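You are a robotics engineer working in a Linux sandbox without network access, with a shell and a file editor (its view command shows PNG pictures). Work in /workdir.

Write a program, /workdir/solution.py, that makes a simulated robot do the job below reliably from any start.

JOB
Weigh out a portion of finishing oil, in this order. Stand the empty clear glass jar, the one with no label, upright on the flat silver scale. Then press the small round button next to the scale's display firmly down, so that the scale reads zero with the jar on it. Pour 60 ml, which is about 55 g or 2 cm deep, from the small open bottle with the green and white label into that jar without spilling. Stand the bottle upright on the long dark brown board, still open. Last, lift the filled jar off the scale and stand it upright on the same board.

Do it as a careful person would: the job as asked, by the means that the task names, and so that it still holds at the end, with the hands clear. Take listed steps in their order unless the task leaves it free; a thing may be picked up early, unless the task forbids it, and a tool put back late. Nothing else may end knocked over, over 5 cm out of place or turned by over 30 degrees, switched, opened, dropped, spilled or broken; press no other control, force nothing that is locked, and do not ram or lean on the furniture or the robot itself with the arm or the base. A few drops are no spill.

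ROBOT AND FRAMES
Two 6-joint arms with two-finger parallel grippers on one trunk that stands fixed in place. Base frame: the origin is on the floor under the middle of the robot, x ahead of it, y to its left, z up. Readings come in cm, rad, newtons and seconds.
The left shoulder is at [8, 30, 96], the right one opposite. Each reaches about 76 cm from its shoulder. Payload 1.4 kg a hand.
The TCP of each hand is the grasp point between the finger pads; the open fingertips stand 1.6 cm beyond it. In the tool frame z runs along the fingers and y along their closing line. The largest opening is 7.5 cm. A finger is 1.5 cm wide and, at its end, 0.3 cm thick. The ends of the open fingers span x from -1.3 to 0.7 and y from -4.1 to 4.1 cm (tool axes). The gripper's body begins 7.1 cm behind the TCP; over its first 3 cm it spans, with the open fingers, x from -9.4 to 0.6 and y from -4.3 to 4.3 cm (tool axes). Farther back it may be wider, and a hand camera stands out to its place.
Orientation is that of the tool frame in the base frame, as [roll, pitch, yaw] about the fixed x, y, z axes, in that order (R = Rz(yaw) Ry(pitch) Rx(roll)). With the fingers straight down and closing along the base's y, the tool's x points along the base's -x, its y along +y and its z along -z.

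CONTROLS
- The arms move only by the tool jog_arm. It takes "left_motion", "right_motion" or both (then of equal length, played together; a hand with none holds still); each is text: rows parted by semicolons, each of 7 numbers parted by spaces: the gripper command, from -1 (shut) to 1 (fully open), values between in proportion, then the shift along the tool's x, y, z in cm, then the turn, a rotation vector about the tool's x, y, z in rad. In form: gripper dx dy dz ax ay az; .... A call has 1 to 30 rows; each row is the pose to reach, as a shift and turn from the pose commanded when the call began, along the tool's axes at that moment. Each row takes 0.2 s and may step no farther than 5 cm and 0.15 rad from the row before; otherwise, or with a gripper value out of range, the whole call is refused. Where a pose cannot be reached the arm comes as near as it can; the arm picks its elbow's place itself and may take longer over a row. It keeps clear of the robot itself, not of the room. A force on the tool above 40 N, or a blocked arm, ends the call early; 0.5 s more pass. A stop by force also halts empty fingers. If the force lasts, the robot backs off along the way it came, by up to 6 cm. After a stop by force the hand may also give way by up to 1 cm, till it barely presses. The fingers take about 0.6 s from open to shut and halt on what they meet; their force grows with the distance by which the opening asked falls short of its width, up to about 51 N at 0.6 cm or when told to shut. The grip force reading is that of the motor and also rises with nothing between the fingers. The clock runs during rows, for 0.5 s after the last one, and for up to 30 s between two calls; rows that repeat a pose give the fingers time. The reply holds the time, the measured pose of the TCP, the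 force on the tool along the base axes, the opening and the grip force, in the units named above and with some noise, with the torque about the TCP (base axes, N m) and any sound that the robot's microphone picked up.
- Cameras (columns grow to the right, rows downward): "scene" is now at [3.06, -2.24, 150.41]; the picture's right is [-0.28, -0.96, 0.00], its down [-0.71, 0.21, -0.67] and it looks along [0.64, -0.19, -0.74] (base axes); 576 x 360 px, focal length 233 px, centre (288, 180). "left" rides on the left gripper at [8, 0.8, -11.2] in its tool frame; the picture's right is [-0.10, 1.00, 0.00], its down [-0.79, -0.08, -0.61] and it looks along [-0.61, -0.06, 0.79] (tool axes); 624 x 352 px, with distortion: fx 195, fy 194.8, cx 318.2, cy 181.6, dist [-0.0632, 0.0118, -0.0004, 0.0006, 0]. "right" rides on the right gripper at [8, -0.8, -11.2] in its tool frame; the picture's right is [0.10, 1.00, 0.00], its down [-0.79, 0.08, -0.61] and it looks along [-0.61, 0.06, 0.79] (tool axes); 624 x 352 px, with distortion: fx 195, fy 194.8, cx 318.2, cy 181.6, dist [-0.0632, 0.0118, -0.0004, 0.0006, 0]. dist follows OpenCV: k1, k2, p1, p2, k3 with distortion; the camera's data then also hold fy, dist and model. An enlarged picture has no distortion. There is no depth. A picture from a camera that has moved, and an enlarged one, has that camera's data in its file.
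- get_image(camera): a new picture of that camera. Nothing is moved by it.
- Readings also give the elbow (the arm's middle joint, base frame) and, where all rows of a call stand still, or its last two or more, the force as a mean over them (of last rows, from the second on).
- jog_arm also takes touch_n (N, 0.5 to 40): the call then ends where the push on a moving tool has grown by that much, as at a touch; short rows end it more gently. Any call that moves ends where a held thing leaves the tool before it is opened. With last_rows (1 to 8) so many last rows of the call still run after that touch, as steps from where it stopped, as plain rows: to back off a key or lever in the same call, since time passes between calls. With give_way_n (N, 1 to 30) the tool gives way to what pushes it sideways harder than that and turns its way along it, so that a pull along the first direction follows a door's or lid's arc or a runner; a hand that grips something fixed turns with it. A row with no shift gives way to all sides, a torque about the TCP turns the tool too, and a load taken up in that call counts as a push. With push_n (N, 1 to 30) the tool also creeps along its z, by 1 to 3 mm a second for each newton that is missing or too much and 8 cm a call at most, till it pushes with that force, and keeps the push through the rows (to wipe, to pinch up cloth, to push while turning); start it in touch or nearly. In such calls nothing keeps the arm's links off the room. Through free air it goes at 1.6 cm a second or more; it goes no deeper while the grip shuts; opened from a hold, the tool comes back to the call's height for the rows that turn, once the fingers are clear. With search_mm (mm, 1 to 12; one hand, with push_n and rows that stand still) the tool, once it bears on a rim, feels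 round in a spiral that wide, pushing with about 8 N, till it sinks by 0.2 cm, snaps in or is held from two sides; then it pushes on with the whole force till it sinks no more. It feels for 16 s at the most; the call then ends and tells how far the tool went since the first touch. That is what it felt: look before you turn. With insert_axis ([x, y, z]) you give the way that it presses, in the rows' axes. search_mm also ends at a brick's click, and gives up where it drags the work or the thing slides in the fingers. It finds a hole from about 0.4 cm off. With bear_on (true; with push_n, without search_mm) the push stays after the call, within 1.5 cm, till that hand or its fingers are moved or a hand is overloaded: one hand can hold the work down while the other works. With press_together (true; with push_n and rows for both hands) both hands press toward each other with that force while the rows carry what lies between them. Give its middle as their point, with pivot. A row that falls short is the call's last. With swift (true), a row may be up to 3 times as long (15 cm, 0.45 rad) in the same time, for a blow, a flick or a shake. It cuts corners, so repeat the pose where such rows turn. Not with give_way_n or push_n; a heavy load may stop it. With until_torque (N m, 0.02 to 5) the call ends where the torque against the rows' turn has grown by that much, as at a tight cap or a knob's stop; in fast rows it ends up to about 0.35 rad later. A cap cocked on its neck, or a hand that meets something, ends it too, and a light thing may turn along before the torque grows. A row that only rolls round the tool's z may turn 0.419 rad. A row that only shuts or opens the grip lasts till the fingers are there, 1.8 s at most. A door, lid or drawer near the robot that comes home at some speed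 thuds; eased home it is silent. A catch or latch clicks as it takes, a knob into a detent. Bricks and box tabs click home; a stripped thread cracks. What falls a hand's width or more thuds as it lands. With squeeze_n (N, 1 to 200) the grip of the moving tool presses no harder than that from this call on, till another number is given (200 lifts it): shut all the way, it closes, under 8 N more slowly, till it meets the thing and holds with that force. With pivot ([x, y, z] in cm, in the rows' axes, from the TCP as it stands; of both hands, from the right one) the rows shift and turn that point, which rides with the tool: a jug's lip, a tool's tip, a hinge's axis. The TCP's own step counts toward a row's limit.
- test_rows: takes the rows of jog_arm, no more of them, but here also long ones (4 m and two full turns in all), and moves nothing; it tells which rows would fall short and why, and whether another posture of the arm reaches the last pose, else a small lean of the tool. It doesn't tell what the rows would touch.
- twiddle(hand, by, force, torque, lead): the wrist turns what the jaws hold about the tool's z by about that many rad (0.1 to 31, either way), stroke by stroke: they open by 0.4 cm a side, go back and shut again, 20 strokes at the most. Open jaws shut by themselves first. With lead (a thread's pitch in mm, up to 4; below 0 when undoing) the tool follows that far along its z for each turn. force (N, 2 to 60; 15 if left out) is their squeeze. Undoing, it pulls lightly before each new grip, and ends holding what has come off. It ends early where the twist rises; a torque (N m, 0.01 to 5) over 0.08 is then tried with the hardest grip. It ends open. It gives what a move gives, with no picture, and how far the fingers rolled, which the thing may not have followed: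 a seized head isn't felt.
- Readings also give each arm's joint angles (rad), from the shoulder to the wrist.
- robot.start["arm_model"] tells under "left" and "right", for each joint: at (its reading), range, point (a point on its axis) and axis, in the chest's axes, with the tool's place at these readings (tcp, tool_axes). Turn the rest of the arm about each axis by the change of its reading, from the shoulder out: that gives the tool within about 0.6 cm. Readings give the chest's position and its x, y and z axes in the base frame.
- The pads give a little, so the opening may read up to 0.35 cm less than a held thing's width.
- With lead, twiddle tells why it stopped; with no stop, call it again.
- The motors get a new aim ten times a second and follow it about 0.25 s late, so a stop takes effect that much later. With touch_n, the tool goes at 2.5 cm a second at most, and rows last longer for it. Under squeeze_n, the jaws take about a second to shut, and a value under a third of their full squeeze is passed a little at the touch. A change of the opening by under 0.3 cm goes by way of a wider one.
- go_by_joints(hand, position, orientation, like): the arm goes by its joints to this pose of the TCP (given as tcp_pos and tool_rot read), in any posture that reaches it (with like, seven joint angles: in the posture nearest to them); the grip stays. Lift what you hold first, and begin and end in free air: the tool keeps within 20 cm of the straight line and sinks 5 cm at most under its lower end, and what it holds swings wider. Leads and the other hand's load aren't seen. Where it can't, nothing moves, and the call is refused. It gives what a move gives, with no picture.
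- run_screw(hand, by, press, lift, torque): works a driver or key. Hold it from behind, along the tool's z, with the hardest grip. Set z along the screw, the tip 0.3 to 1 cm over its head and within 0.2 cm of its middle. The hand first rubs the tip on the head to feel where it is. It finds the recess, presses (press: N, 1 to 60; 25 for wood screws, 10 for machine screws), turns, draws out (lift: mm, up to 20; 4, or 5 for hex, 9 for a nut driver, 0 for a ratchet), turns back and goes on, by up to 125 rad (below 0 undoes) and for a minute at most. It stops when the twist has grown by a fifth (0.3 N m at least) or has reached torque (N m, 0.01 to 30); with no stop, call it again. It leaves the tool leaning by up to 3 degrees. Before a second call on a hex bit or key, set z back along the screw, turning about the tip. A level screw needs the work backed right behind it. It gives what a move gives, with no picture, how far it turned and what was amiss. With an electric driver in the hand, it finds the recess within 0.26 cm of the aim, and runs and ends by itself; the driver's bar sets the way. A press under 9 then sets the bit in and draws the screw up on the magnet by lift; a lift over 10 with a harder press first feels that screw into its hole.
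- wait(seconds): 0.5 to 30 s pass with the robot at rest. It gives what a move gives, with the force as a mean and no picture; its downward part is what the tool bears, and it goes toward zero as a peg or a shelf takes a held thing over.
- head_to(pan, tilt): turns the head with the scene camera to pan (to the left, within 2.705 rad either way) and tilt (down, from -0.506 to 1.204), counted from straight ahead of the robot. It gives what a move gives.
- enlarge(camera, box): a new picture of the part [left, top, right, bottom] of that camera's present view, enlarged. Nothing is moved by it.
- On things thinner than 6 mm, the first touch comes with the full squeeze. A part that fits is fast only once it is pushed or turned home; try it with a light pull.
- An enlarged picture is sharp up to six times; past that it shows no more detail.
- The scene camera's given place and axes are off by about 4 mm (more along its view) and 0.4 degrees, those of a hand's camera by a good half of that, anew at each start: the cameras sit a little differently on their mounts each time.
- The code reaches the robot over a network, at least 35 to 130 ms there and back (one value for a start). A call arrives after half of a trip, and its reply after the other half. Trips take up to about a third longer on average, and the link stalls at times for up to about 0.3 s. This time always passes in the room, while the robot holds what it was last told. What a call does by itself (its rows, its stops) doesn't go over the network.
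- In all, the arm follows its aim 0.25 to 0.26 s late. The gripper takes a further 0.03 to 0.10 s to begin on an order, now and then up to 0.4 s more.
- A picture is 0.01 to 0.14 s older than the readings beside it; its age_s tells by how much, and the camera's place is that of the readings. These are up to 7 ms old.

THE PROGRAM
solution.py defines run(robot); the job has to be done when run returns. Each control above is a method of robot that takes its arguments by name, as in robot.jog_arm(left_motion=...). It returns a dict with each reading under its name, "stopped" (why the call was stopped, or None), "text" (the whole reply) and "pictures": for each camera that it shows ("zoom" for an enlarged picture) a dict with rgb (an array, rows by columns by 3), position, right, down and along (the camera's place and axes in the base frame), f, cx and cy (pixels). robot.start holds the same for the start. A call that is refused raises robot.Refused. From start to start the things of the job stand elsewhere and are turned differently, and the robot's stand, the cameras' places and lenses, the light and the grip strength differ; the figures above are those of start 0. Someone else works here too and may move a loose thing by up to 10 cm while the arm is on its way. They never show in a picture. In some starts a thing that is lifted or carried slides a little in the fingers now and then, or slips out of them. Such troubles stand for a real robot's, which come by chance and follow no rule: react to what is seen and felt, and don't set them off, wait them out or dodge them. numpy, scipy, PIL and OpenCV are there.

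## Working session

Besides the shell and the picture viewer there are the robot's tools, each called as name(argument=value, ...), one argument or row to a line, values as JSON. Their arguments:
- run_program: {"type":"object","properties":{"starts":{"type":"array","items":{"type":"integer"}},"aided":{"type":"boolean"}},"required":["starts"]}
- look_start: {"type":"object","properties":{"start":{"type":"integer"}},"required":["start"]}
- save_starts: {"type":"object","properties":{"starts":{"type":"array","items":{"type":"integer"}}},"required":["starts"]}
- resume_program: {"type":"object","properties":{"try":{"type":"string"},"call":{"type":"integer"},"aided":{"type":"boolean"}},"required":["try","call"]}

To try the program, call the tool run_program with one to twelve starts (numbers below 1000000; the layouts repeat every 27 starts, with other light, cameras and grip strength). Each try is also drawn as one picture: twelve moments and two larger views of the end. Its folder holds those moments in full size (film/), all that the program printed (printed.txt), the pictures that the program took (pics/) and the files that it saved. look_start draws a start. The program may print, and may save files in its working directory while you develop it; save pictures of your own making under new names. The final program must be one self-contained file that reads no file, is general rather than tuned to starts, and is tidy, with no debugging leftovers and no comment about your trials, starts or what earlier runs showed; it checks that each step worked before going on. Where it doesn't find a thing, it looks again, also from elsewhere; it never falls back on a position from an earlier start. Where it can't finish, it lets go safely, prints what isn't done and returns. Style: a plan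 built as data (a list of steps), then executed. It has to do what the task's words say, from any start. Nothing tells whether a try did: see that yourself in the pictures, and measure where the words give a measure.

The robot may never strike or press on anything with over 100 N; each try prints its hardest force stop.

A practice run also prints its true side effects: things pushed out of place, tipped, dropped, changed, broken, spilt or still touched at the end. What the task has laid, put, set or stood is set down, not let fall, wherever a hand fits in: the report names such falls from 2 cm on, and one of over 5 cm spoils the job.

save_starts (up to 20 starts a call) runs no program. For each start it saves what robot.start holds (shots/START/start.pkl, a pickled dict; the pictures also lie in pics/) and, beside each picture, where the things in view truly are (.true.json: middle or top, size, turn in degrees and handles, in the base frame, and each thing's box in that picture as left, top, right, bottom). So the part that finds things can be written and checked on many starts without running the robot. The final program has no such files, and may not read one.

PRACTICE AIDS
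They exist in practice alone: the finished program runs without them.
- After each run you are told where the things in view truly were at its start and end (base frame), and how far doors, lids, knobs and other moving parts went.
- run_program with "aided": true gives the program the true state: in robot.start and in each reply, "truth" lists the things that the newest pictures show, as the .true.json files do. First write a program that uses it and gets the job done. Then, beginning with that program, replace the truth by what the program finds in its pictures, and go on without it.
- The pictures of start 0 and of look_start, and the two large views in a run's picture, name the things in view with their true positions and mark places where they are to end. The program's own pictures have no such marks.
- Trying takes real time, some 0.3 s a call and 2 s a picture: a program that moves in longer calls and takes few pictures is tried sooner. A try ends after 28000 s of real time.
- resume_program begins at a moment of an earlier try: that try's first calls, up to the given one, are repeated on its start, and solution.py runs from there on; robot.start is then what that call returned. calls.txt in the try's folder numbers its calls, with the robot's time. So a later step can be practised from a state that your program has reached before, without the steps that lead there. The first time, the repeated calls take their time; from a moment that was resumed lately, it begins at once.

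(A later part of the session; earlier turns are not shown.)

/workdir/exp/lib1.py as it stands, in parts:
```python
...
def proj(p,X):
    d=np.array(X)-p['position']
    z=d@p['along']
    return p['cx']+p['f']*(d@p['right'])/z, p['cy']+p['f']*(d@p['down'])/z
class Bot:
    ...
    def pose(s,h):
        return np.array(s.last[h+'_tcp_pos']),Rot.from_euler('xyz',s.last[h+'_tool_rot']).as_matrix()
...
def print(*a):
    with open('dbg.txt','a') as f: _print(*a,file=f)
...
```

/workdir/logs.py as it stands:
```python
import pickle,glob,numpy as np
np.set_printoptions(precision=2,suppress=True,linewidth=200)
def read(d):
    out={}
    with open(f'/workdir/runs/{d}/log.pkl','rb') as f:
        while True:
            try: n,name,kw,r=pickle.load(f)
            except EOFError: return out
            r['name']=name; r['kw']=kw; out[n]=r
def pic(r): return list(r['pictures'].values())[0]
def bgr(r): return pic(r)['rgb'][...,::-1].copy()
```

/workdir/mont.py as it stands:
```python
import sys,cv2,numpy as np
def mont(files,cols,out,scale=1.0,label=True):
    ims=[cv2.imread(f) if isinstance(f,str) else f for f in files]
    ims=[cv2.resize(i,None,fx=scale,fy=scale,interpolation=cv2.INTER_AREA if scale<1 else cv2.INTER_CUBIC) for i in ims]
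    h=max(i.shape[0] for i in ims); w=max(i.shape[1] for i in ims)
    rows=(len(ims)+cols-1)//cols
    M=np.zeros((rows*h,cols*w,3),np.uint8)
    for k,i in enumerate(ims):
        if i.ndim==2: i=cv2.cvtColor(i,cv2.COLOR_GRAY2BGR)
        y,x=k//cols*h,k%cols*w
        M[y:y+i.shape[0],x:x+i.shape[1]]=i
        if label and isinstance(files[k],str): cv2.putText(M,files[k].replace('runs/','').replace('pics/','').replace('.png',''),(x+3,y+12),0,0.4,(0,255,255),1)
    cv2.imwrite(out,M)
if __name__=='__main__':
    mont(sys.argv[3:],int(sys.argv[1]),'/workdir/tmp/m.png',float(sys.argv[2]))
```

View /workdir/tmp/m.png

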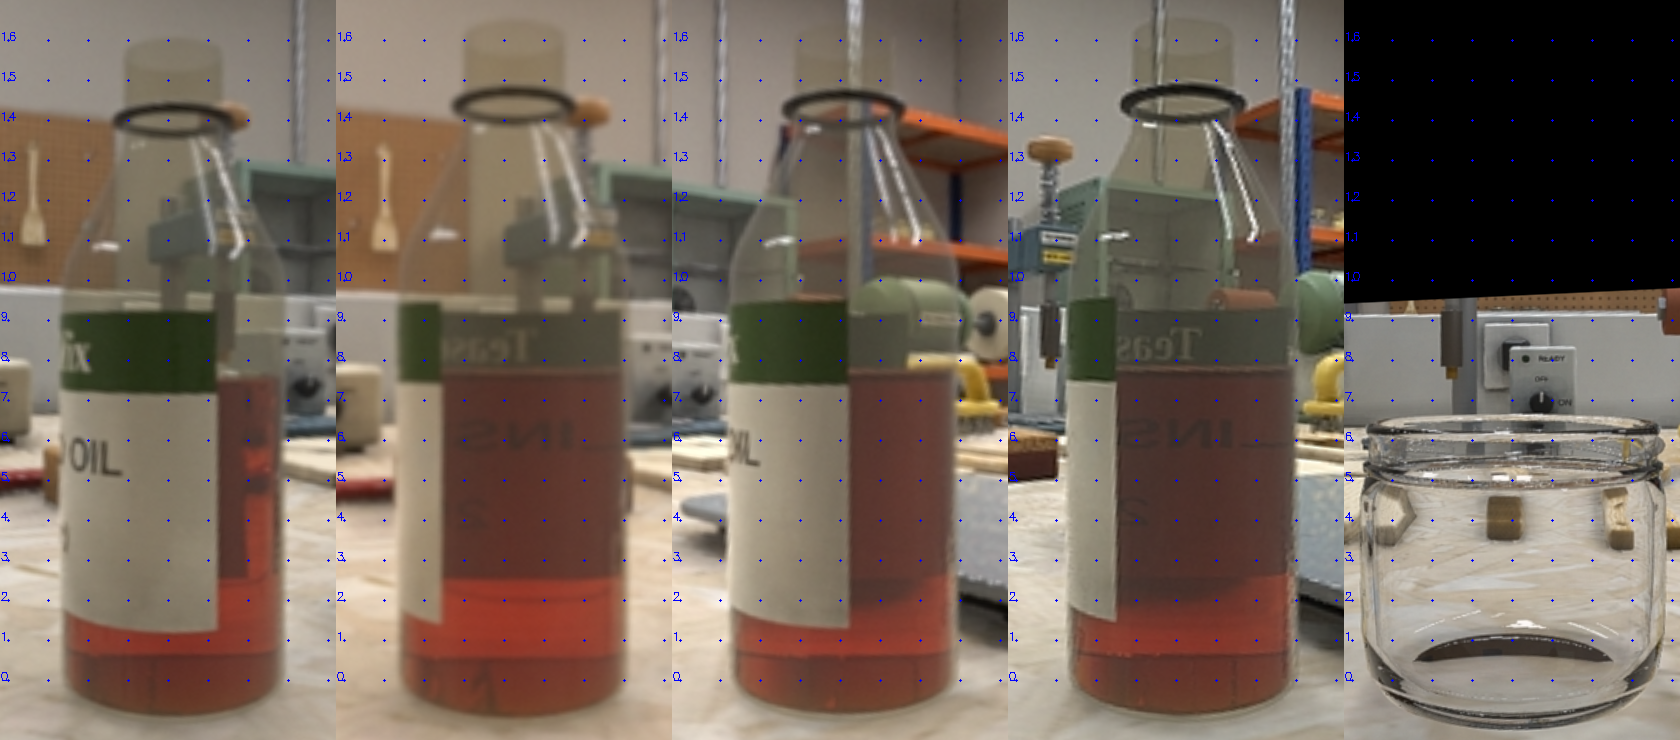

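```bash
cd /workdir; mkdir -p src; cat > src/a_base.py <<'EOF'
"""Weigh out a portion of finishing oil.

Lengths are in cm, angles in rad. Every place is given as the head camera sees it; each hand is
tied to that frame by matching its own pictures with the grain of the bench top.
"""
from collections import namedtuple
from itertools import product

import cv2
import numpy as np
from scipy.spatial.transform import Rotation

DEG = np.pi / 180
UP = np.array([0.0, 0.0, 1.0])
SIDE = {"left": 1, "right": -1}

PORTION_G = 55
BENCH_Z = 88.0
SCALE_SIZE = (22.0, 17.0, 1.8)
BOARD_SIZE = (32.0, 9.8, 1.2)
# Parts of the scale, from the middle of its top: x away from the display, y to the left.
PAN_AT = np.array([1.8, 0.0, 0.0])
BUTTON_AT = np.array([-8.6, -5.5, 0.3])
DISPLAY_AT = np.array([-8.5, 0.0, 0.0])
DISPLAY_SIZE = (2.45, 6.0)


class Trouble(Exception):
    """A step did not work out; it may be tried again."""


class GiveUp(Exception):
    """The job cannot be finished."""


# ---------------------------------------------------------------- geometry

def rot(vector):
    return cv2.Rodrigues(np.asarray(vector, float))[0]


def rot_vector(matrix):
    return Rotation.from_matrix(matrix).as_rotvec()


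def norm(v):
    return np.linalg.norm(v, axis=-1)


def unit(v):
    return v / norm(v)[..., None]


def heading(angle):
    return np.array([np.cos(angle), np.sin(angle), 0.0])


def bearing(v):
    return np.arctan2(v[1], v[0])


def aim(azimuth, dip):
    """Tool axes with the fingers pointing along azimuth, dip below level, and closing level."""
    return rot(UP * azimuth) @ rot([0, np.pi / 2 + dip, 0])


def spread(half, step):
    n = int(round(half / step))
    return np.arange(-n, n + 1) * step


def plane(middle, half_x, half_y, step):
    """A level grid of points, laid out like a picture from above with +x at the top."""
    x, y = np.meshgrid(-spread(half_x, step), -spread(half_y, step), indexing="ij")
    return np.stack([x, y, 0 * x], -1) + middle


def arc(radius, height, first=-180, last=180, count=24):
    a = (first + (np.arange(count) + 0.5) * (last - first) / count) * DEG
    return np.stack([radius * np.cos(a), radius * np.sin(a), height + 0 * a], -1)


class Pose(namedtuple("Pose", "p R")):
    def __matmul__(self, other):
        return Pose(self.p + self.R @ other.p, self.R @ other.R)

    def inverse(self):
        return Pose(-self.R.T @ self.p, self.R.T)

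    def apply(self, points):
        return np.asarray(points, float) @ self.R.T + self.p

    def local(self, points):
        return (np.asarray(points, float) - self.p) @ self.R

    def shifted(self, by):
        return Pose(self.p + by, self.R)

    def toward(self, other, share):
        turn = rot_vector(other.R @ self.R.T)
        return Pose(self.p + share * (other.p - self.p), rot(share * turn) @ self.R)

    def steps_to(self, other, shift, turn):
        return max(norm(other.p - self.p) / shift, norm(rot_vector(other.R @ self.R.T)) / turn)


def standing(p, yaw=0.0):
    return Pose(np.array(p, float), rot(UP * yaw))


def subdivide(poses, shift, turn):
    """The poses along a broken line, after its first, no farther apart than shift and turn."""
    out = []
    for a, b in zip(poses, poses[1:]):
        n = max(1, int(np.ceil(a.steps_to(b, shift, turn))))
        out += [a.toward(b, (i + 1) / n) for i in range(n)]
    return out


class Kinematics:
    """Closed-form kinematics of one arm: swing, shoulder, elbow, wrist pitch, wrist yaw, roll."""

    STUB, UPPER, FORE, WRIST = 2.0, 26.4, 25.24, 7.41
    TOOL = np.array([4.39, 0.0, 16.63])
    LOW = np.array([-1.5, -1.0, 0.22, -1.46, -1.4, -1.95])
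    HIGH = np.array([1.5, 1.95, 2.65, 1.46, 1.4, 1.95])
    STIFFNESS = np.array([80.0, 80.0, 80.0, 40.0, 10.0, 10.0]) * 100

    def __init__(self, side):
        self.root = np.array([6.0, 30.0 * side, 96.0])

    def chain(self, q):
        """Shoulder, elbow and the two wrist points."""
        out, ahead = [], heading(q[0])
        at = self.root + self.STUB * ahead
        for length, angle in zip((0, self.UPPER, self.FORE, self.WRIST), np.cumsum([0, *q[1:4]])):
            at = at + length * (np.sin(angle) * ahead + np.cos(angle) * UP)
            out.append(at)
        return out

    def forward(self, q):
        axes = rot(UP * q[0]) @ rot([0, sum(q[1:4]), 0]) @ rot([q[4], 0, 0]) @ rot(UP * q[5])
        return Pose(self.chain(q)[3] + axes @ self.TOOL, axes)

    def inverse(self, pose):
        """Joint angles for a pose; beyond the reach, those of the stretched arm."""
        wrist = pose.apply(-self.TOOL) - self.root
        swing = bearing(wrist)
        m = rot(-UP * swing) @ pose.R
        pitch = np.arctan2(m[0, 2], m[2, 2]) % (2 * np.pi)
        out = norm(wrist[:2]) - self.STUB - self.WRIST * np.sin(pitch)
        up = wrist[2] - self.WRIST * np.cos(pitch)
        a, b = self.UPPER, self.FORE
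        elbow = np.arccos(np.clip((out * out + up * up - a * a - b * b) / (2 * a * b), -1, 1))
        shoulder = np.arctan2(out, up) - np.arctan2(b * np.sin(elbow), a + b * np.cos(elbow))
        return np.array([swing, shoulder, elbow, pitch - shoulder - elbow,
                         -np.arcsin(np.clip(m[1, 2], -1, 1)), np.arctan2(m[1, 0], m[1, 1])])

    def reaches(self, pose, spare=0.0):
        q = self.inverse(pose)
        return bool(np.all(q > self.LOW + spare) and np.all(q < self.HIGH - spare))

    def sag(self, q, weight):
        """How far each joint has to be driven ahead to bear a weight (N) at the TCP."""
        tool, points = self.forward(q), self.chain(q)
        across = heading(q[0] + np.pi / 2)
        axes = [UP, across, across, across, (tool.R @ rot(-UP * q[5]))[:, 0], tool.R[:, 2]]
        levers = tool.p - np.array([self.root, *points, points[3]])
        return np.sum(np.cross(levers, weight * UP) * axes, 1) / self.STIFFNESS


# ---------------------------------------------------------------- pictures

def blur(image, sigma):
    return cv2.GaussianBlur(image, (0, 0), sigma)


def disc(radius):
    size = 2 * int(radius) + 1
    return cv2.getStructuringElement(cv2.MORPH_ELLIPSE, (size, size))


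class View:
    """A picture together with its camera."""

    def __init__(self, picture):
        self.log = np.log(np.asarray(picture["rgb"], np.float32) + 12)
        u, _, vt = np.linalg.svd(np.stack([picture[k] for k in ("right", "down", "along")], 1))
        self.told = Pose(np.array(picture["position"], float), u @ vt)
        self.pose = self.told
        self.focal = np.array([picture["f"], picture.get("fy", picture["f"])], float)
        self.centre = np.array([picture["cx"], picture["cy"]]) - 0.5
        self.size = np.array(self.log.shape[1::-1])
        self.distortion = picture.get("dist")

    def project(self, points):
        local = self.pose.local(points)
        depth = np.maximum(local[..., 2], 0.1)
        x, y = local[..., 0] / depth, local[..., 1] / depth
        if self.distortion is not None:
            k1, k2, p1, p2, k3 = self.distortion
            r = x * x + y * y
            gain = 1 + r * (k1 + r * (k2 + r * k3))
            x, y = (x * gain + 2 * p1 * x * y + p2 * (r + 2 * x * x),
                    y * gain + p1 * (r + 2 * y * y) + 2 * p2 * x * y)
        return np.stack([x, y], -1) * self.focal + self.centre

    def shows(self, points):
        uv = self.project(points)
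        return np.all((uv >= 0) & (uv <= self.size - 1), -1)

    def sample(self, points, image=None):
        """The picture (or a map made from it) at a two-dimensional array of points in space."""
        uv = np.clip(self.project(points), -1e4, 1e4).astype(np.float32)
        return cv2.remap(self.log if image is None else image, uv, None, cv2.INTER_LINEAR)

    def pixels_per_cm(self, point):
        return self.focal[0] / max(self.pose.local(point)[2], 5.0)


def mosaic(views, points):
    """Several views laid onto a grid of points, and the mask of what they cover."""
    image = np.zeros(points.shape, np.float32)
    seen = np.zeros(points.shape[:2], bool)
    for view in views:
        inside = view.shows(points)
        image[inside] = view.sample(points)[inside]
        seen |= inside
    return image, seen


EOF
cat > src/b_find.py <<'EOF'
# ---------------------------------------------------------------- finding flat things

def scale_colour(tint):
    blue = tint[..., 2] - tint[..., 0]
    return (blue > 0.11) & (blue < 0.6) & (tint[..., 1] > -0.9)


def board_colour(tint):
    red = tint[..., 0] - tint[..., 1]
    return (tint[..., 1] < -0.3) & (red > 0.08) & (red < 0.45) & (tint[..., 1] > tint[..., 2] + 0.03)


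def fit_rectangle(views, pose, size, reach):
    """Move a rectangle onto the colour edges within reach of its sides; also the share that fits."""
    offsets = spread(reach, 0.04)
    feet, normals = [], []
    for axis, sign in product((0, 1), (1, -1)):
        for along in np.linspace(-0.38, 0.38, 14) * size[1 - axis]:
            normals.append(sign * np.eye(3)[axis])
            feet.append(normals[-1] * size[axis] / 2 + along * np.eye(3)[1 - axis])
    feet, normals = np.array(feet), np.array(normals)
    lines = feet[:, None] + offsets[:, None] * normals[:, None]
    strips = [mosaic(views, pose.apply(lines + s * np.cross(UP, normals)[:, None]))[0]
              for s in spread(0.02 * min(size[:2]), 0.01 * min(size[:2]))]
    slope = np.gradient(cv2.blur(np.mean(strips, 0), (3, 1)), axis=1)
    found = offsets[np.argmax(norm(slope - 0.75 * slope.mean(-1, keepdims=True)), 1)]
    design = np.c_[normals[:, :2], np.cross(feet, normals)[:, 2], np.abs(normals[:, :2])]
    weights = np.ones(len(found))
    for width in (0.5, 0.3, 0.2, 0.1, 0.1, 0.1):
        x = np.linalg.lstsq(design * weights[:, None], found * weights, rcond=None)[0]
        miss = design @ x - found
        weights = 1 / (1 + (miss / width) ** 2)
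    return pose @ standing([x[0], x[1], 0], x[2]), np.mean(np.abs(miss) < 0.15)


def find_slab(views, size, colour):
    """The pose of the top of a flat box of that size and colour on the bench, or None."""
    cell = 0.4
    points = plane([63, 0, BENCH_Z + size[2]], 40, 56, cell)
    image, seen = mosaic(views, points)
    bright = seen & (image[..., 1] > np.median(image[seen][:, 1]))
    mask = (colour(blur(image, 0.8) - np.median(image[bright], 0)) & seen).astype(np.float32)
    half = norm(np.array(size[:2])) / 2 + 2
    stencil, best = plane(np.zeros(3), half, half, cell), (0.55, None)
    for yaw in spread(60 * DEG, 3 * DEG):
        beyond = np.max(np.abs(stencil @ rot(UP * yaw))[..., :2] - np.array(size[:2]) / 2, -1)
        inside, border = beyond < 0, (beyond > 0) & (beyond < 1.5)
        score = cv2.filter2D(mask, -1, inside / inside.sum() - 0.5 * border / border.sum(),
                             borderType=cv2.BORDER_CONSTANT)
        if score.max() > best[0]:
            best = score.max(), standing(points.reshape(-1, 3)[score.argmax()], yaw)
    return best[1] and fit_rectangle(views, best[1], size, 1.2)[0]


def find_button(view, near):
    """The top of the dark round button within 2 cm of a place, or None."""
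    cell = 0.04
    points = plane(near, 3.4, 3.4, cell)
    grey = cv2.morphologyEx(view.sample(points).mean(2), cv2.MORPH_OPEN, disc(0.3 / cell))
    spot = -(norm(plane(np.zeros(3), 1.4, 1.4, cell)) < 0.92).astype(np.float32)
    _, best, _, (col, row) = cv2.minMaxLoc(cv2.matchTemplate(grey, spot, cv2.TM_CCOEFF_NORMED))
    note("button", best)
    return points[row + len(spot) // 2, col + len(spot) // 2] if best > 0.75 else None


# ---------------------------------------------------------------- finding round things

def cue_map(view, cue, scale, soft):
    """How much each pixel looks like a thin dark line, an edge or oil, from 0 to 1."""
    if cue == "line":
        image = cv2.morphologyEx(view.log.mean(2), cv2.MORPH_BLACKHAT, disc(0.35 * scale + 1)) / 0.6
    elif cue == "edge":
        smooth = blur(view.log, 0.8)
        image = norm(np.hypot(*np.gradient(smooth, axis=(0, 1)))) / 0.25
    else:
        red = view.log[..., 0] - view.log[..., 1]
        image = (blur(red, 0.8) - np.median(red) - 0.27) / 0.2
    return blur(np.clip(image, 0, 1), max(0.6, soft * scale))


def flanks(radius, low, high, sign):
    return np.array([[0.0, sign * radius, z] for z in np.linspace(low, high, 10)])


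Mark = namedtuple("Mark", "cue on off", defaults=(None,))


class Vessel:
    """A round container: its outline (radius, height), and the marks by which a picture shows it.

    A mark is a cue that is strong on some points and weak on others. They are given from the
    middle of the foot, z along the axis and x toward the camera.
    """

    def __init__(self, name, outline, marks, sure, weight, grip_height, grip_width, dips):
        self.name, self.marks, self.sure, self.weight = name, marks, sure, weight
        self.grip_height, self.grip_width, self.dips = grip_height, grip_width, dips
        self.radius, self.height = np.max(outline, 0)
        self.surface = np.concatenate([arc(r, z, count=16) for r, z in outline])
        self.foot = None

    def scorer(self, view, near, soft):
        scale = view.pixels_per_cm(near)
        maps = {cue: cue_map(view, cue, scale, soft) for cue in {m.cue for m in self.marks}}

        def score(feet, axes):
            axes = np.broadcast_to(axes, feet.shape)
            side = unit(np.cross(axes, view.pose.p - feet))
            frames = np.stack([np.cross(side, axes), side, axes], 1)
            total = 0
            for cue, on, off in self.marks:
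                value = view.sample(feet[:, None] + on @ frames, maps[cue]).mean(1)
                if off is not None:
                    value -= view.sample(feet[:, None] + off @ frames, maps[cue]).mean(1)
                total = total + np.log(np.maximum(value, 0) + 0.03)
            return np.exp(total / len(self.marks))

        return score

    def search(self, view, near, reach):
        """The likeliest place of the upright vessel's foot within reach of near, and its score."""
        feet = plane(near, reach, reach, 0.3).reshape(-1, 3)
        feet = feet[view.shows(feet + UP) & (norm(feet - view.pose.p) > 9)]
        if not len(feet):
            return near, 0.0
        rough, fine = (self.scorer(view, feet.mean(0), soft) for soft in (0.14, 0.05))
        scores = np.concatenate([rough(feet[i:i + 4000], UP) for i in range(0, len(feet), 4000)])
        best = near, 0.0
        for _ in range(4):
            peak = feet[scores.argmax()]
            scores[norm(feet - peak) < 0.7] = 0
            close = plane(peak, 0.48, 0.48, 0.03).reshape(-1, 3)
            values = fine(close, UP)
            if values.max() > best[1]:
                best = close[values.argmax()], float(values.max())
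        return best


def make_jar():
    clear = np.r_[arc(3.6, 2.6, -50, 50, 8), arc(3.6, 3.6, -50, 50, 8)]
    marks = [Mark("line", arc(3.3, 6.3, -90, 90), clear),
             Mark("line", arc(3.3, 6.3, 90, 270)),
             Mark("line", arc(3.4, 5.2, -90, 90)),
             Mark("line", arc(3.5, 0.5, -90, 0, 12), arc(4.3, 0.0, -90, 0, 6)),
             Mark("line", arc(3.5, 0.5, 0, 90, 12), arc(4.3, 0.0, 0, 90, 6))]
    outline = [(3.4, 0.0), (3.7, 1.0), (3.7, 3.0), (3.7, 4.7), (3.55, 6.4)]
    return Vessel("jar", outline, marks, sure=0.25, weight=1.35, grip_height=5.9, grip_width=7.1,
                  dips=(35, 30, 26, 23, 20))


def make_bottle():
    marks = [Mark("line", arc(1.42, 14.05), arc(2.2, 14.05, count=8)[[1, 2, 5, 6]]),
             Mark("oil", np.r_[arc(2.7, 0.8, -70, 70, 9), arc(2.7, 1.6, -70, 70, 9)]),
             Mark("edge", flanks(2.8, 1.5, 9.0, 1)),
             Mark("edge", flanks(2.8, 1.5, 9.0, -1)),
             Mark("edge", arc(2.7, 0.15, -70, 70, 12))]
    outline = [(2.8, z) for z in (0, 2.5, 5, 7.5, 9, 10.3)]
    outline += [(2.45, 11.5), (1.9, 12.7), (1.55, 14.0), (1.2, 15.0), (1.2, 15.8)]
    return Vessel("bottle", outline, marks, sure=0.45, weight=1.8, grip_height=8.8, grip_width=5.5,
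                  dips=(20, 17, 25, 30))


EOF
cat > dev.py <<'EOF'
import glob,sys,time,pickle
sys.path.insert(0,'/workdir')
def note(*a):
    if VERBOSE: print('   #',*a)
VERBOSE=False
for _f in sorted(glob.glob('/workdir/src/[a-y]_*.py')): exec(compile(open(_f).read(),_f,'exec'))
from logs import read,pic,bgr
from mont import mont
def truth(r,key):
    for t in r['truth']:
        if t['name'].endswith(key): return t
EOF
cat > exp/t1.py <<'EOF'
exec(open('/workdir/dev.py').read())
jar,bot=make_jar(),make_bottle()
for s in (0,1,3,4,7,9,13,15):
    L=read(f'004_start{s}'); V=[View(pic(L[i])) for i in range(7,12)]
    T={t['name']:t for n in range(1,15) for t in L[n]['truth']}
    t0=time.time()
    sc=find_slab(V,SCALE_SIZE,scale_colour); bd=find_slab(V,BOARD_SIZE,board_colour)
    z=View(pic(L[14])); bt=find_button(z,sc.apply(BUTTON_AT))
    dp,q=fit_rectangle([z],sc@standing(DISPLAY_AT),DISPLAY_SIZE,0.4)
    print(s,'scale',(sc.apply(PAN_AT)-T['bench scale pan']['top'])[:2],round(bearing(sc.R[:,0])/DEG,1),'btn',sc.local(bt)[:2],'disp',sc.local(dp.p)[:2],round(q,2),'board',(bd.p-T['walnut board']['centre'])[:2],round(bearing(bd.R[:,0])/DEG,1),T['walnut board']['yaw'],round(time.time()-t0,1))
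    for v,nm in ((jar,'clean spare jar'),(bot,'linseed oil bottle')):
        t0=time.time(); o=[]
        for w in V:
            p,c=v.search(w,np.array([60,-5,88.]),55); o+=[(p-T[nm]['centre'])[:2].round(1),round(c,2)]
        print('    ',v.name,*o,round(time.time()-t0,1))
EOF
python3 exp/t1.py
```

```text
0 scale [-0.08 -0.08] -0.2 btn [-8.64 -5.34] disp [-8.42  0.03] 0.93 board [-0.59 -0.56] -0.2 0.0 0.3
     jar [47.  18.1] 0.58 [47.  18.2] 0.56 [-10.   45.6] 0.28 [0.1 0.2] 0.44 [0.  0.1] 0.44 1.0
     bottle [ 0.  -0.2] 0.51 [ 22.5 -11.9] 0.43 [-15.4  11.9] 0.27 [-31.6 -28. ] 0.24 [ 1.9 -0. ] 0.32 0.7
1 scale [ 1.22 -0.35] -0.1 btn [-8.84 -5.42] disp [-8.62  0.04] 0.93 board [ 0.93 -0.15] -11.8 -12.0 0.3
     jar [45.6 29.2] 0.25 [54.6 25.4] 0.42 [ 3.  55.3] 0.27 [ 1.2 -0.8] 0.37 [ 3.  55.3] 0.26 0.8
     bottle [ 1.6 -0.2] 0.59 [ 23.9 -10.8] 0.4 [-8.1 13.6] 0.22 [-30.5 -25.1] 0.26 [ 4.6 -0.2] 0.34 0.6
3 scale [0.12 0.35] -0.2 btn [-8.8  -5.46] disp [-8.59  0.02] 0.91 board [0.09 0.4 ] 6.3 -174.0 0.3
     jar [57.7 23.5] 0.49 [57.7 23.6] 0.5 [-3.  49.1] 0.2 [0.1 0.4] 0.45 [0.1 0.4] 0.29 0.7
     bottle [29.3  0.7] 0.45 [ 22.4 -12.8] 0.32 [0.6 0.4] 0.63 [-15.3 -38.2] 0.2 [0.6 0.4] 0.65 0.6
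4 scale [ 0.9 -0.5] -0.1 btn [-8.84 -5.5 ] disp [-8.65  0.04] 0.89 board [ 0.56 -0.4 ] -0.1 0.0 0.3
     jar [57.1 14.7] 0.58 [57.1 14.8] 0.55 [-1.3 42.6] 0.32 [ 0.9 -0.7] 0.5 [ 0.9 -0.7] 0.5 0.8
     bottle [41.3 -3.1] 0.48 [ 34.1 -15.8] 0.46 [3.6 0.2] 0.52 [ -1.7 -34.3] 0.23 [3.6 0.2] 0.51 0.7
7 scale [0.97 0.65] 0.6 btn [-8.76 -5.38] disp [-8.56  0.04] 0.84 board [0.7  0.39] 3.4 3.0 0.3
     jar [45.3 26.1] 0.6 [45.2 26.1] 0.6 [-17.3  51.2] 0.25 [1.3 0.8] 0.48 [1.3 0.8] 0.48 0.8
     bottle [1.  0.7] 0.49 [ 21.8 -15.7] 0.31 [-20.5  10. ] 0.26 [ -2.2 -40.4] 0.22 [1.  0.7] 0.44 0.6
9 scale [-0.95  1.02] 0.2 btn [-8.76 -5.46] disp [-8.6  -0.02] 0.89 board [1.6  1.62] 9.4 -171.0 0.3
     jar [52.7 27.3] 0.51 [52.7 27.3] 0.56 [-0.1 54.8] 0.21 [-0.8  0.9] 0.51 [17.9 19.9] 0.16 0.8
     bottle [44.4  3.8] 0.47 [37.  -8.5] 0.47 [-0.2 16.3] 0.25 [  4.5 -37.8] 0.22 [1.3 1.1] 0.44 0.7
13 scale [-0.29 -0.75] -0.0 btn [-8.64 -5.42] disp [-8.41  0.04] 0.84 board [-0.56 -0.83] 0.0 -180.0 0.3
     jar [44.4 20. ] 0.52 [44.4 20. ] 0.57 [-11.4  44.6] 0.23 [-0.1 -0.8] 0.5 [-0.1 -0.8] 0.49 0.8
     bottle [46.7 -0.4] 0.49 [ 37.9 -12.5] 0.38 [ 0.2 -0.7] 0.48 [-15.8 -57.8] 0.22 [ 0.2 -0.7] 0.49 0.6
15 scale [-0.32  0.01] 0.1 btn [nan nan] disp [-8.7   0.04] 0.95 board [-0.61  0.18] -2.5 -2.0 0.3
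     jar [53.9 22.1] 0.56 [53.9 22.2] 0.53 [-1.8 47.4] 0.32 [-0.4 -0.2] 0.54 [-0.3 -0.2] 0.37 0.8
     bottle [43.9  2.6] 0.47 [ 36.6 -10.6] 0.35 [-0.3  0.2] 0.47 [  3.  -35.3] 0.24 [2.1 0.7] 0.47 0.7
```

```bash
cd /workdir && ls -la . src exp runs && cat src/a_base.py
```

```text
.:
total 60
drwxr-xr-x  9 agent agent 4096 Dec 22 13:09 .
drwxr-xr-x 22 root  root  4096 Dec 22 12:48 ..
-rw-r--r--  1 agent agent  356 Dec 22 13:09 dev.py
drwxr-xr-x  2 agent agent 4096 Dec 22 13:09 exp
-rw-r--r--  1 agent agent  425 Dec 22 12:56 logs.py
-rw-r--r--  1 agent agent  858 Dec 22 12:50 mont.py
drwxr-xr-x  2 agent agent 4096 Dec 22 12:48 pics
drwxr-xr-x 16 agent agent 4096 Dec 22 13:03 runs
drwxr-xr-x 19 agent agent 4096 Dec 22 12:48 shots
-rw-r--r--  1 agent agent 9819 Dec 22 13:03 solution.py
drwxr-xr-x  2 agent agent 4096 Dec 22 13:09 src
drwxr-xr-x  3 agent agent 4096 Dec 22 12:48 start0
drwxr-xr-x  2 agent agent 4096 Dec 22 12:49 tmp

exp:
total 48
drwxr-xr-x 2 agent agent 4096 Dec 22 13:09 .
drwxr-xr-x 9 agent agent 4096 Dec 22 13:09 ..
-rw-r--r-- 1 agent agent 2149 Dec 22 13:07 cal.py
-rw-r--r-- 1 agent agent 1736 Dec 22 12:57 jar1.py
-rw-r--r-- 1 agent agent 3225 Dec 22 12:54 lib0.py
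-rw-r--r-- 1 agent agent 8579 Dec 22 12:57 lib1.py
-rw-r--r-- 1 agent agent 2196 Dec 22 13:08 prof.py
-rw-r--r-- 1 agent agent 1815 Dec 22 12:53 reg.py
-rw-r--r-- 1 agent agent 3378 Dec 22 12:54 reg2.py
-rw-r--r-- 1 agent agent 1039 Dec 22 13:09 t1.py

runs:
total 64
drwxr-xr-x 16 agent agent 4096 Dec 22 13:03 .
drwxr-xr-x  9 agent agent 4096 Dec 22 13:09 ..
drwxr-xr-x  4 agent agent 4096 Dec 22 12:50 002_start0
drwxr-xr-x  4 agent agent 4096 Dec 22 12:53 003_start0
drwxr-xr-x  4 agent agent 4096 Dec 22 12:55 004_start0
drwxr-xr-x  4 agent agent 4096 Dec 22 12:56 004_start1
drwxr-xr-x  4 agent agent 4096 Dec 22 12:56 004_start13
drwxr-xr-x  4 agent agent 4096 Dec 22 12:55 004_start15
drwxr-xr-x  4 agent agent 4096 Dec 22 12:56 004_start3
drwxr-xr-x  4 agent agent 4096 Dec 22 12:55 004_start4
drwxr-xr-x  4 agent agent 4096 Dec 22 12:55 004_start7
drwxr-xr-x  4 agent agent 4096 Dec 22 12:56 004_start9
drwxr-xr-x  4 agent agent 4096 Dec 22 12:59 005_start0
drwxr-xr-x  4 agent agent 4096 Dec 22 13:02 006_start0
drwxr-xr-x  4 agent agent 4096 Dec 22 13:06 007_start4
drwxr-xr-x  4 agent agent 4096 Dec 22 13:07 007_start7

src:
total 24
drwxr-xr-x 2 agent agent 4096 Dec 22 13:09 .
drwxr-xr-x 9 agent agent 4096 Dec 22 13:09 ..
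-rw-r--r-- 1 agent agent 8128 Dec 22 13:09 a_base.py
-rw-r--r-- 1 agent agent 7814 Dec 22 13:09 b_find.py
"""Weigh out a portion of finishing oil.

Lengths are in cm, angles in rad. Every place is given as the head camera sees it; each hand is
tied to that frame by matching its own pictures with the grain of the bench top.
"""
from collections import namedtuple
from itertools import product

import cv2
import numpy as np
from scipy.spatial.transform import Rotation

DEG = np.pi / 180
UP = np.array([0.0, 0.0, 1.0])
SIDE = {"left": 1, "right": -1}

PORTION_G = 55
BENCH_Z = 88.0
SCALE_SIZE = (22.0, 17.0, 1.8)
BOARD_SIZE = (32.0, 9.8, 1.2)
# Parts of the scale, from the middle of its top: x away from the display, y to the left.
PAN_AT = np.array([1.8, 0.0, 0.0])
BUTTON_AT = np.array([-8.6, -5.5, 0.3])
DISPLAY_AT = np.array([-8.5, 0.0, 0.0])
DISPLAY_SIZE = (2.45, 6.0)


class Trouble(Exception):
    """A step did not work out; it may be tried again."""


class GiveUp(Exception):
    """The job cannot be finished."""


# ---------------------------------------------------------------- geometry

def rot(vector):
    return cv2.Rodrigues(np.asarray(vector, float))[0]


def rot_vector(matrix):
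    return Rotation.from_matrix(matrix).as_rotvec()


def norm(v):
    return np.linalg.norm(v, axis=-1)


def unit(v):
    return v / norm(v)[..., None]


def heading(angle):
    return np.array([np.cos(angle), np.sin(angle), 0.0])


def bearing(v):
    return np.arctan2(v[1], v[0])


def aim(azimuth, dip):
    """Tool axes with the fingers pointing along azimuth, dip below level, and closing level."""
    return rot(UP * azimuth) @ rot([0, np.pi / 2 + dip, 0])


def spread(half, step):
    n = int(round(half / step))
    return np.arange(-n, n + 1) * step


def plane(middle, half_x, half_y, step):
    """A level grid of points, laid out like a picture from above with +x at the top."""
    x, y = np.meshgrid(-spread(half_x, step), -spread(half_y, step), indexing="ij")
    return np.stack([x, y, 0 * x], -1) + middle


def arc(radius, height, first=-180, last=180, count=24):
    a = (first + (np.arange(count) + 0.5) * (last - first) / count) * DEG
    return np.stack([radius * np.cos(a), radius * np.sin(a), height + 0 * a], -1)


class Pose(namedtuple("Pose", "p R")):
    def __matmul__(self, other):
        return Pose(self.p + self.R @ other.p, self.R @ other.R)

    def inverse(self):
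        return Pose(-self.R.T @ self.p, self.R.T)

    def apply(self, points):
        return np.asarray(points, float) @ self.R.T + self.p

    def local(self, points):
        return (np.asarray(points, float) - self.p) @ self.R

    def shifted(self, by):
        return Pose(self.p + by, self.R)

    def toward(self, other, share):
        turn = rot_vector(other.R @ self.R.T)
        return Pose(self.p + share * (other.p - self.p), rot(share * turn) @ self.R)

    def steps_to(self, other, shift, turn):
        return max(norm(other.p - self.p) / shift, norm(rot_vector(other.R @ self.R.T)) / turn)


def standing(p, yaw=0.0):
    return Pose(np.array(p, float), rot(UP * yaw))


def subdivide(poses, shift, turn):
    """The poses along a broken line, after its first, no farther apart than shift and turn."""
    out = []
    for a, b in zip(poses, poses[1:]):
        n = max(1, int(np.ceil(a.steps_to(b, shift, turn))))
        out += [a.toward(b, (i + 1) / n) for i in range(n)]
    return out


class Kinematics:
    """Closed-form kinematics of one arm: swing, shoulder, elbow, wrist pitch, wrist yaw, roll."""

    STUB, UPPER, FORE, WRIST = 2.0, 26.4, 25.24, 7.41
    TOOL = np.array([4.39, 0.0, 16.63])
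    LOW = np.array([-1.5, -1.0, 0.22, -1.46, -1.4, -1.95])
    HIGH = np.array([1.5, 1.95, 2.65, 1.46, 1.4, 1.95])
    STIFFNESS = np.array([80.0, 80.0, 80.0, 40.0, 10.0, 10.0]) * 100

    def __init__(self, side):
        self.root = np.array([6.0, 30.0 * side, 96.0])

    def chain(self, q):
        """Shoulder, elbow and the two wrist points."""
        out, ahead = [], heading(q[0])
        at = self.root + self.STUB * ahead
        for length, angle in zip((0, self.UPPER, self.FORE, self.WRIST), np.cumsum([0, *q[1:4]])):
            at = at + length * (np.sin(angle) * ahead + np.cos(angle) * UP)
            out.append(at)
        return out

    def forward(self, q):
        axes = rot(UP * q[0]) @ rot([0, sum(q[1:4]), 0]) @ rot([q[4], 0, 0]) @ rot(UP * q[5])
        return Pose(self.chain(q)[3] + axes @ self.TOOL, axes)

    def inverse(self, pose):
        """Joint angles for a pose; beyond the reach, those of the stretched arm."""
        wrist = pose.apply(-self.TOOL) - self.root
        swing = bearing(wrist)
        m = rot(-UP * swing) @ pose.R
        pitch = np.arctan2(m[0, 2], m[2, 2]) % (2 * np.pi)
        out = norm(wrist[:2]) - self.STUB - self.WRIST * np.sin(pitch)
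        up = wrist[2] - self.WRIST * np.cos(pitch)
        a, b = self.UPPER, self.FORE
        elbow = np.arccos(np.clip((out * out + up * up - a * a - b * b) / (2 * a * b), -1, 1))
        shoulder = np.arctan2(out, up) - np.arctan2(b * np.sin(elbow), a + b * np.cos(elbow))
        return np.array([swing, shoulder, elbow, pitch - shoulder - elbow,
                         -np.arcsin(np.clip(m[1, 2], -1, 1)), np.arctan2(m[1, 0], m[1, 1])])

    def reaches(self, pose, spare=0.0):
        q = self.inverse(pose)
        return bool(np.all(q > self.LOW + spare) and np.all(q < self.HIGH - spare))

    def sag(self, q, weight):
        """How far each joint has to be driven ahead to bear a weight (N) at the TCP."""
        tool, points = self.forward(q), self.chain(q)
        across = heading(q[0] + np.pi / 2)
        axes = [UP, across, across, across, (tool.R @ rot(-UP * q[5]))[:, 0], tool.R[:, 2]]
        levers = tool.p - np.array([self.root, *points, points[3]])
        return np.sum(np.cross(levers, weight * UP) * axes, 1) / self.STIFFNESS


# ---------------------------------------------------------------- pictures

def blur(image, sigma):
    return cv2.GaussianBlur(image, (0, 0), sigma)


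def disc(radius):
    size = 2 * int(radius) + 1
    return cv2.getStructuringElement(cv2.MORPH_ELLIPSE, (size, size))


class View:
    """A picture together with its camera."""

    def __init__(self, picture):
        self.log = np.log(np.asarray(picture["rgb"], np.float32) + 12)
        u, _, vt = np.linalg.svd(np.stack([picture[k] for k in ("right", "down", "along")], 1))
        self.told = Pose(np.array(picture["position"], float), u @ vt)
        self.pose = self.told
        self.focal = np.array([picture["f"], picture.get("fy", picture["f"])], float)
        self.centre = np.array([picture["cx"], picture["cy"]]) - 0.5
        self.size = np.array(self.log.shape[1::-1])
        self.distortion = picture.get("dist")

    def project(self, points):
        local = self.pose.local(points)
        depth = np.maximum(local[..., 2], 0.1)
        x, y = local[..., 0] / depth, local[..., 1] / depth
        if self.distortion is not None:
            k1, k2, p1, p2, k3 = self.distortion
            r = x * x + y * y
            gain = 1 + r * (k1 + r * (k2 + r * k3))
            x, y = (x * gain + 2 * p1 * x * y + p2 * (r + 2 * x * x),
                    y * gain + p1 * (r + 2 * y * y) + 2 * p2 * x * y)
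        return np.stack([x, y], -1) * self.focal + self.centre

    def shows(self, points):
        uv = self.project(points)
        return np.all((uv >= 0) & (uv <= self.size - 1), -1)

    def sample(self, points, image=None):
        """The picture (or a map made from it) at a two-dimensional array of points in space."""
        uv = np.clip(self.project(points), -1e4, 1e4).astype(np.float32)
        return cv2.remap(self.log if image is None else image, uv, None, cv2.INTER_LINEAR)

    def pixels_per_cm(self, point):
        return self.focal[0] / max(self.pose.local(point)[2], 5.0)


def mosaic(views, points):
    """Several views laid onto a grid of points, and the mask of what they cover."""
    image = np.zeros(points.shape, np.float32)
    seen = np.zeros(points.shape[:2], bool)
    for view in views:
        inside = view.shows(points)
        image[inside] = view.sample(points)[inside]
        seen |= inside
    return image, seen
```

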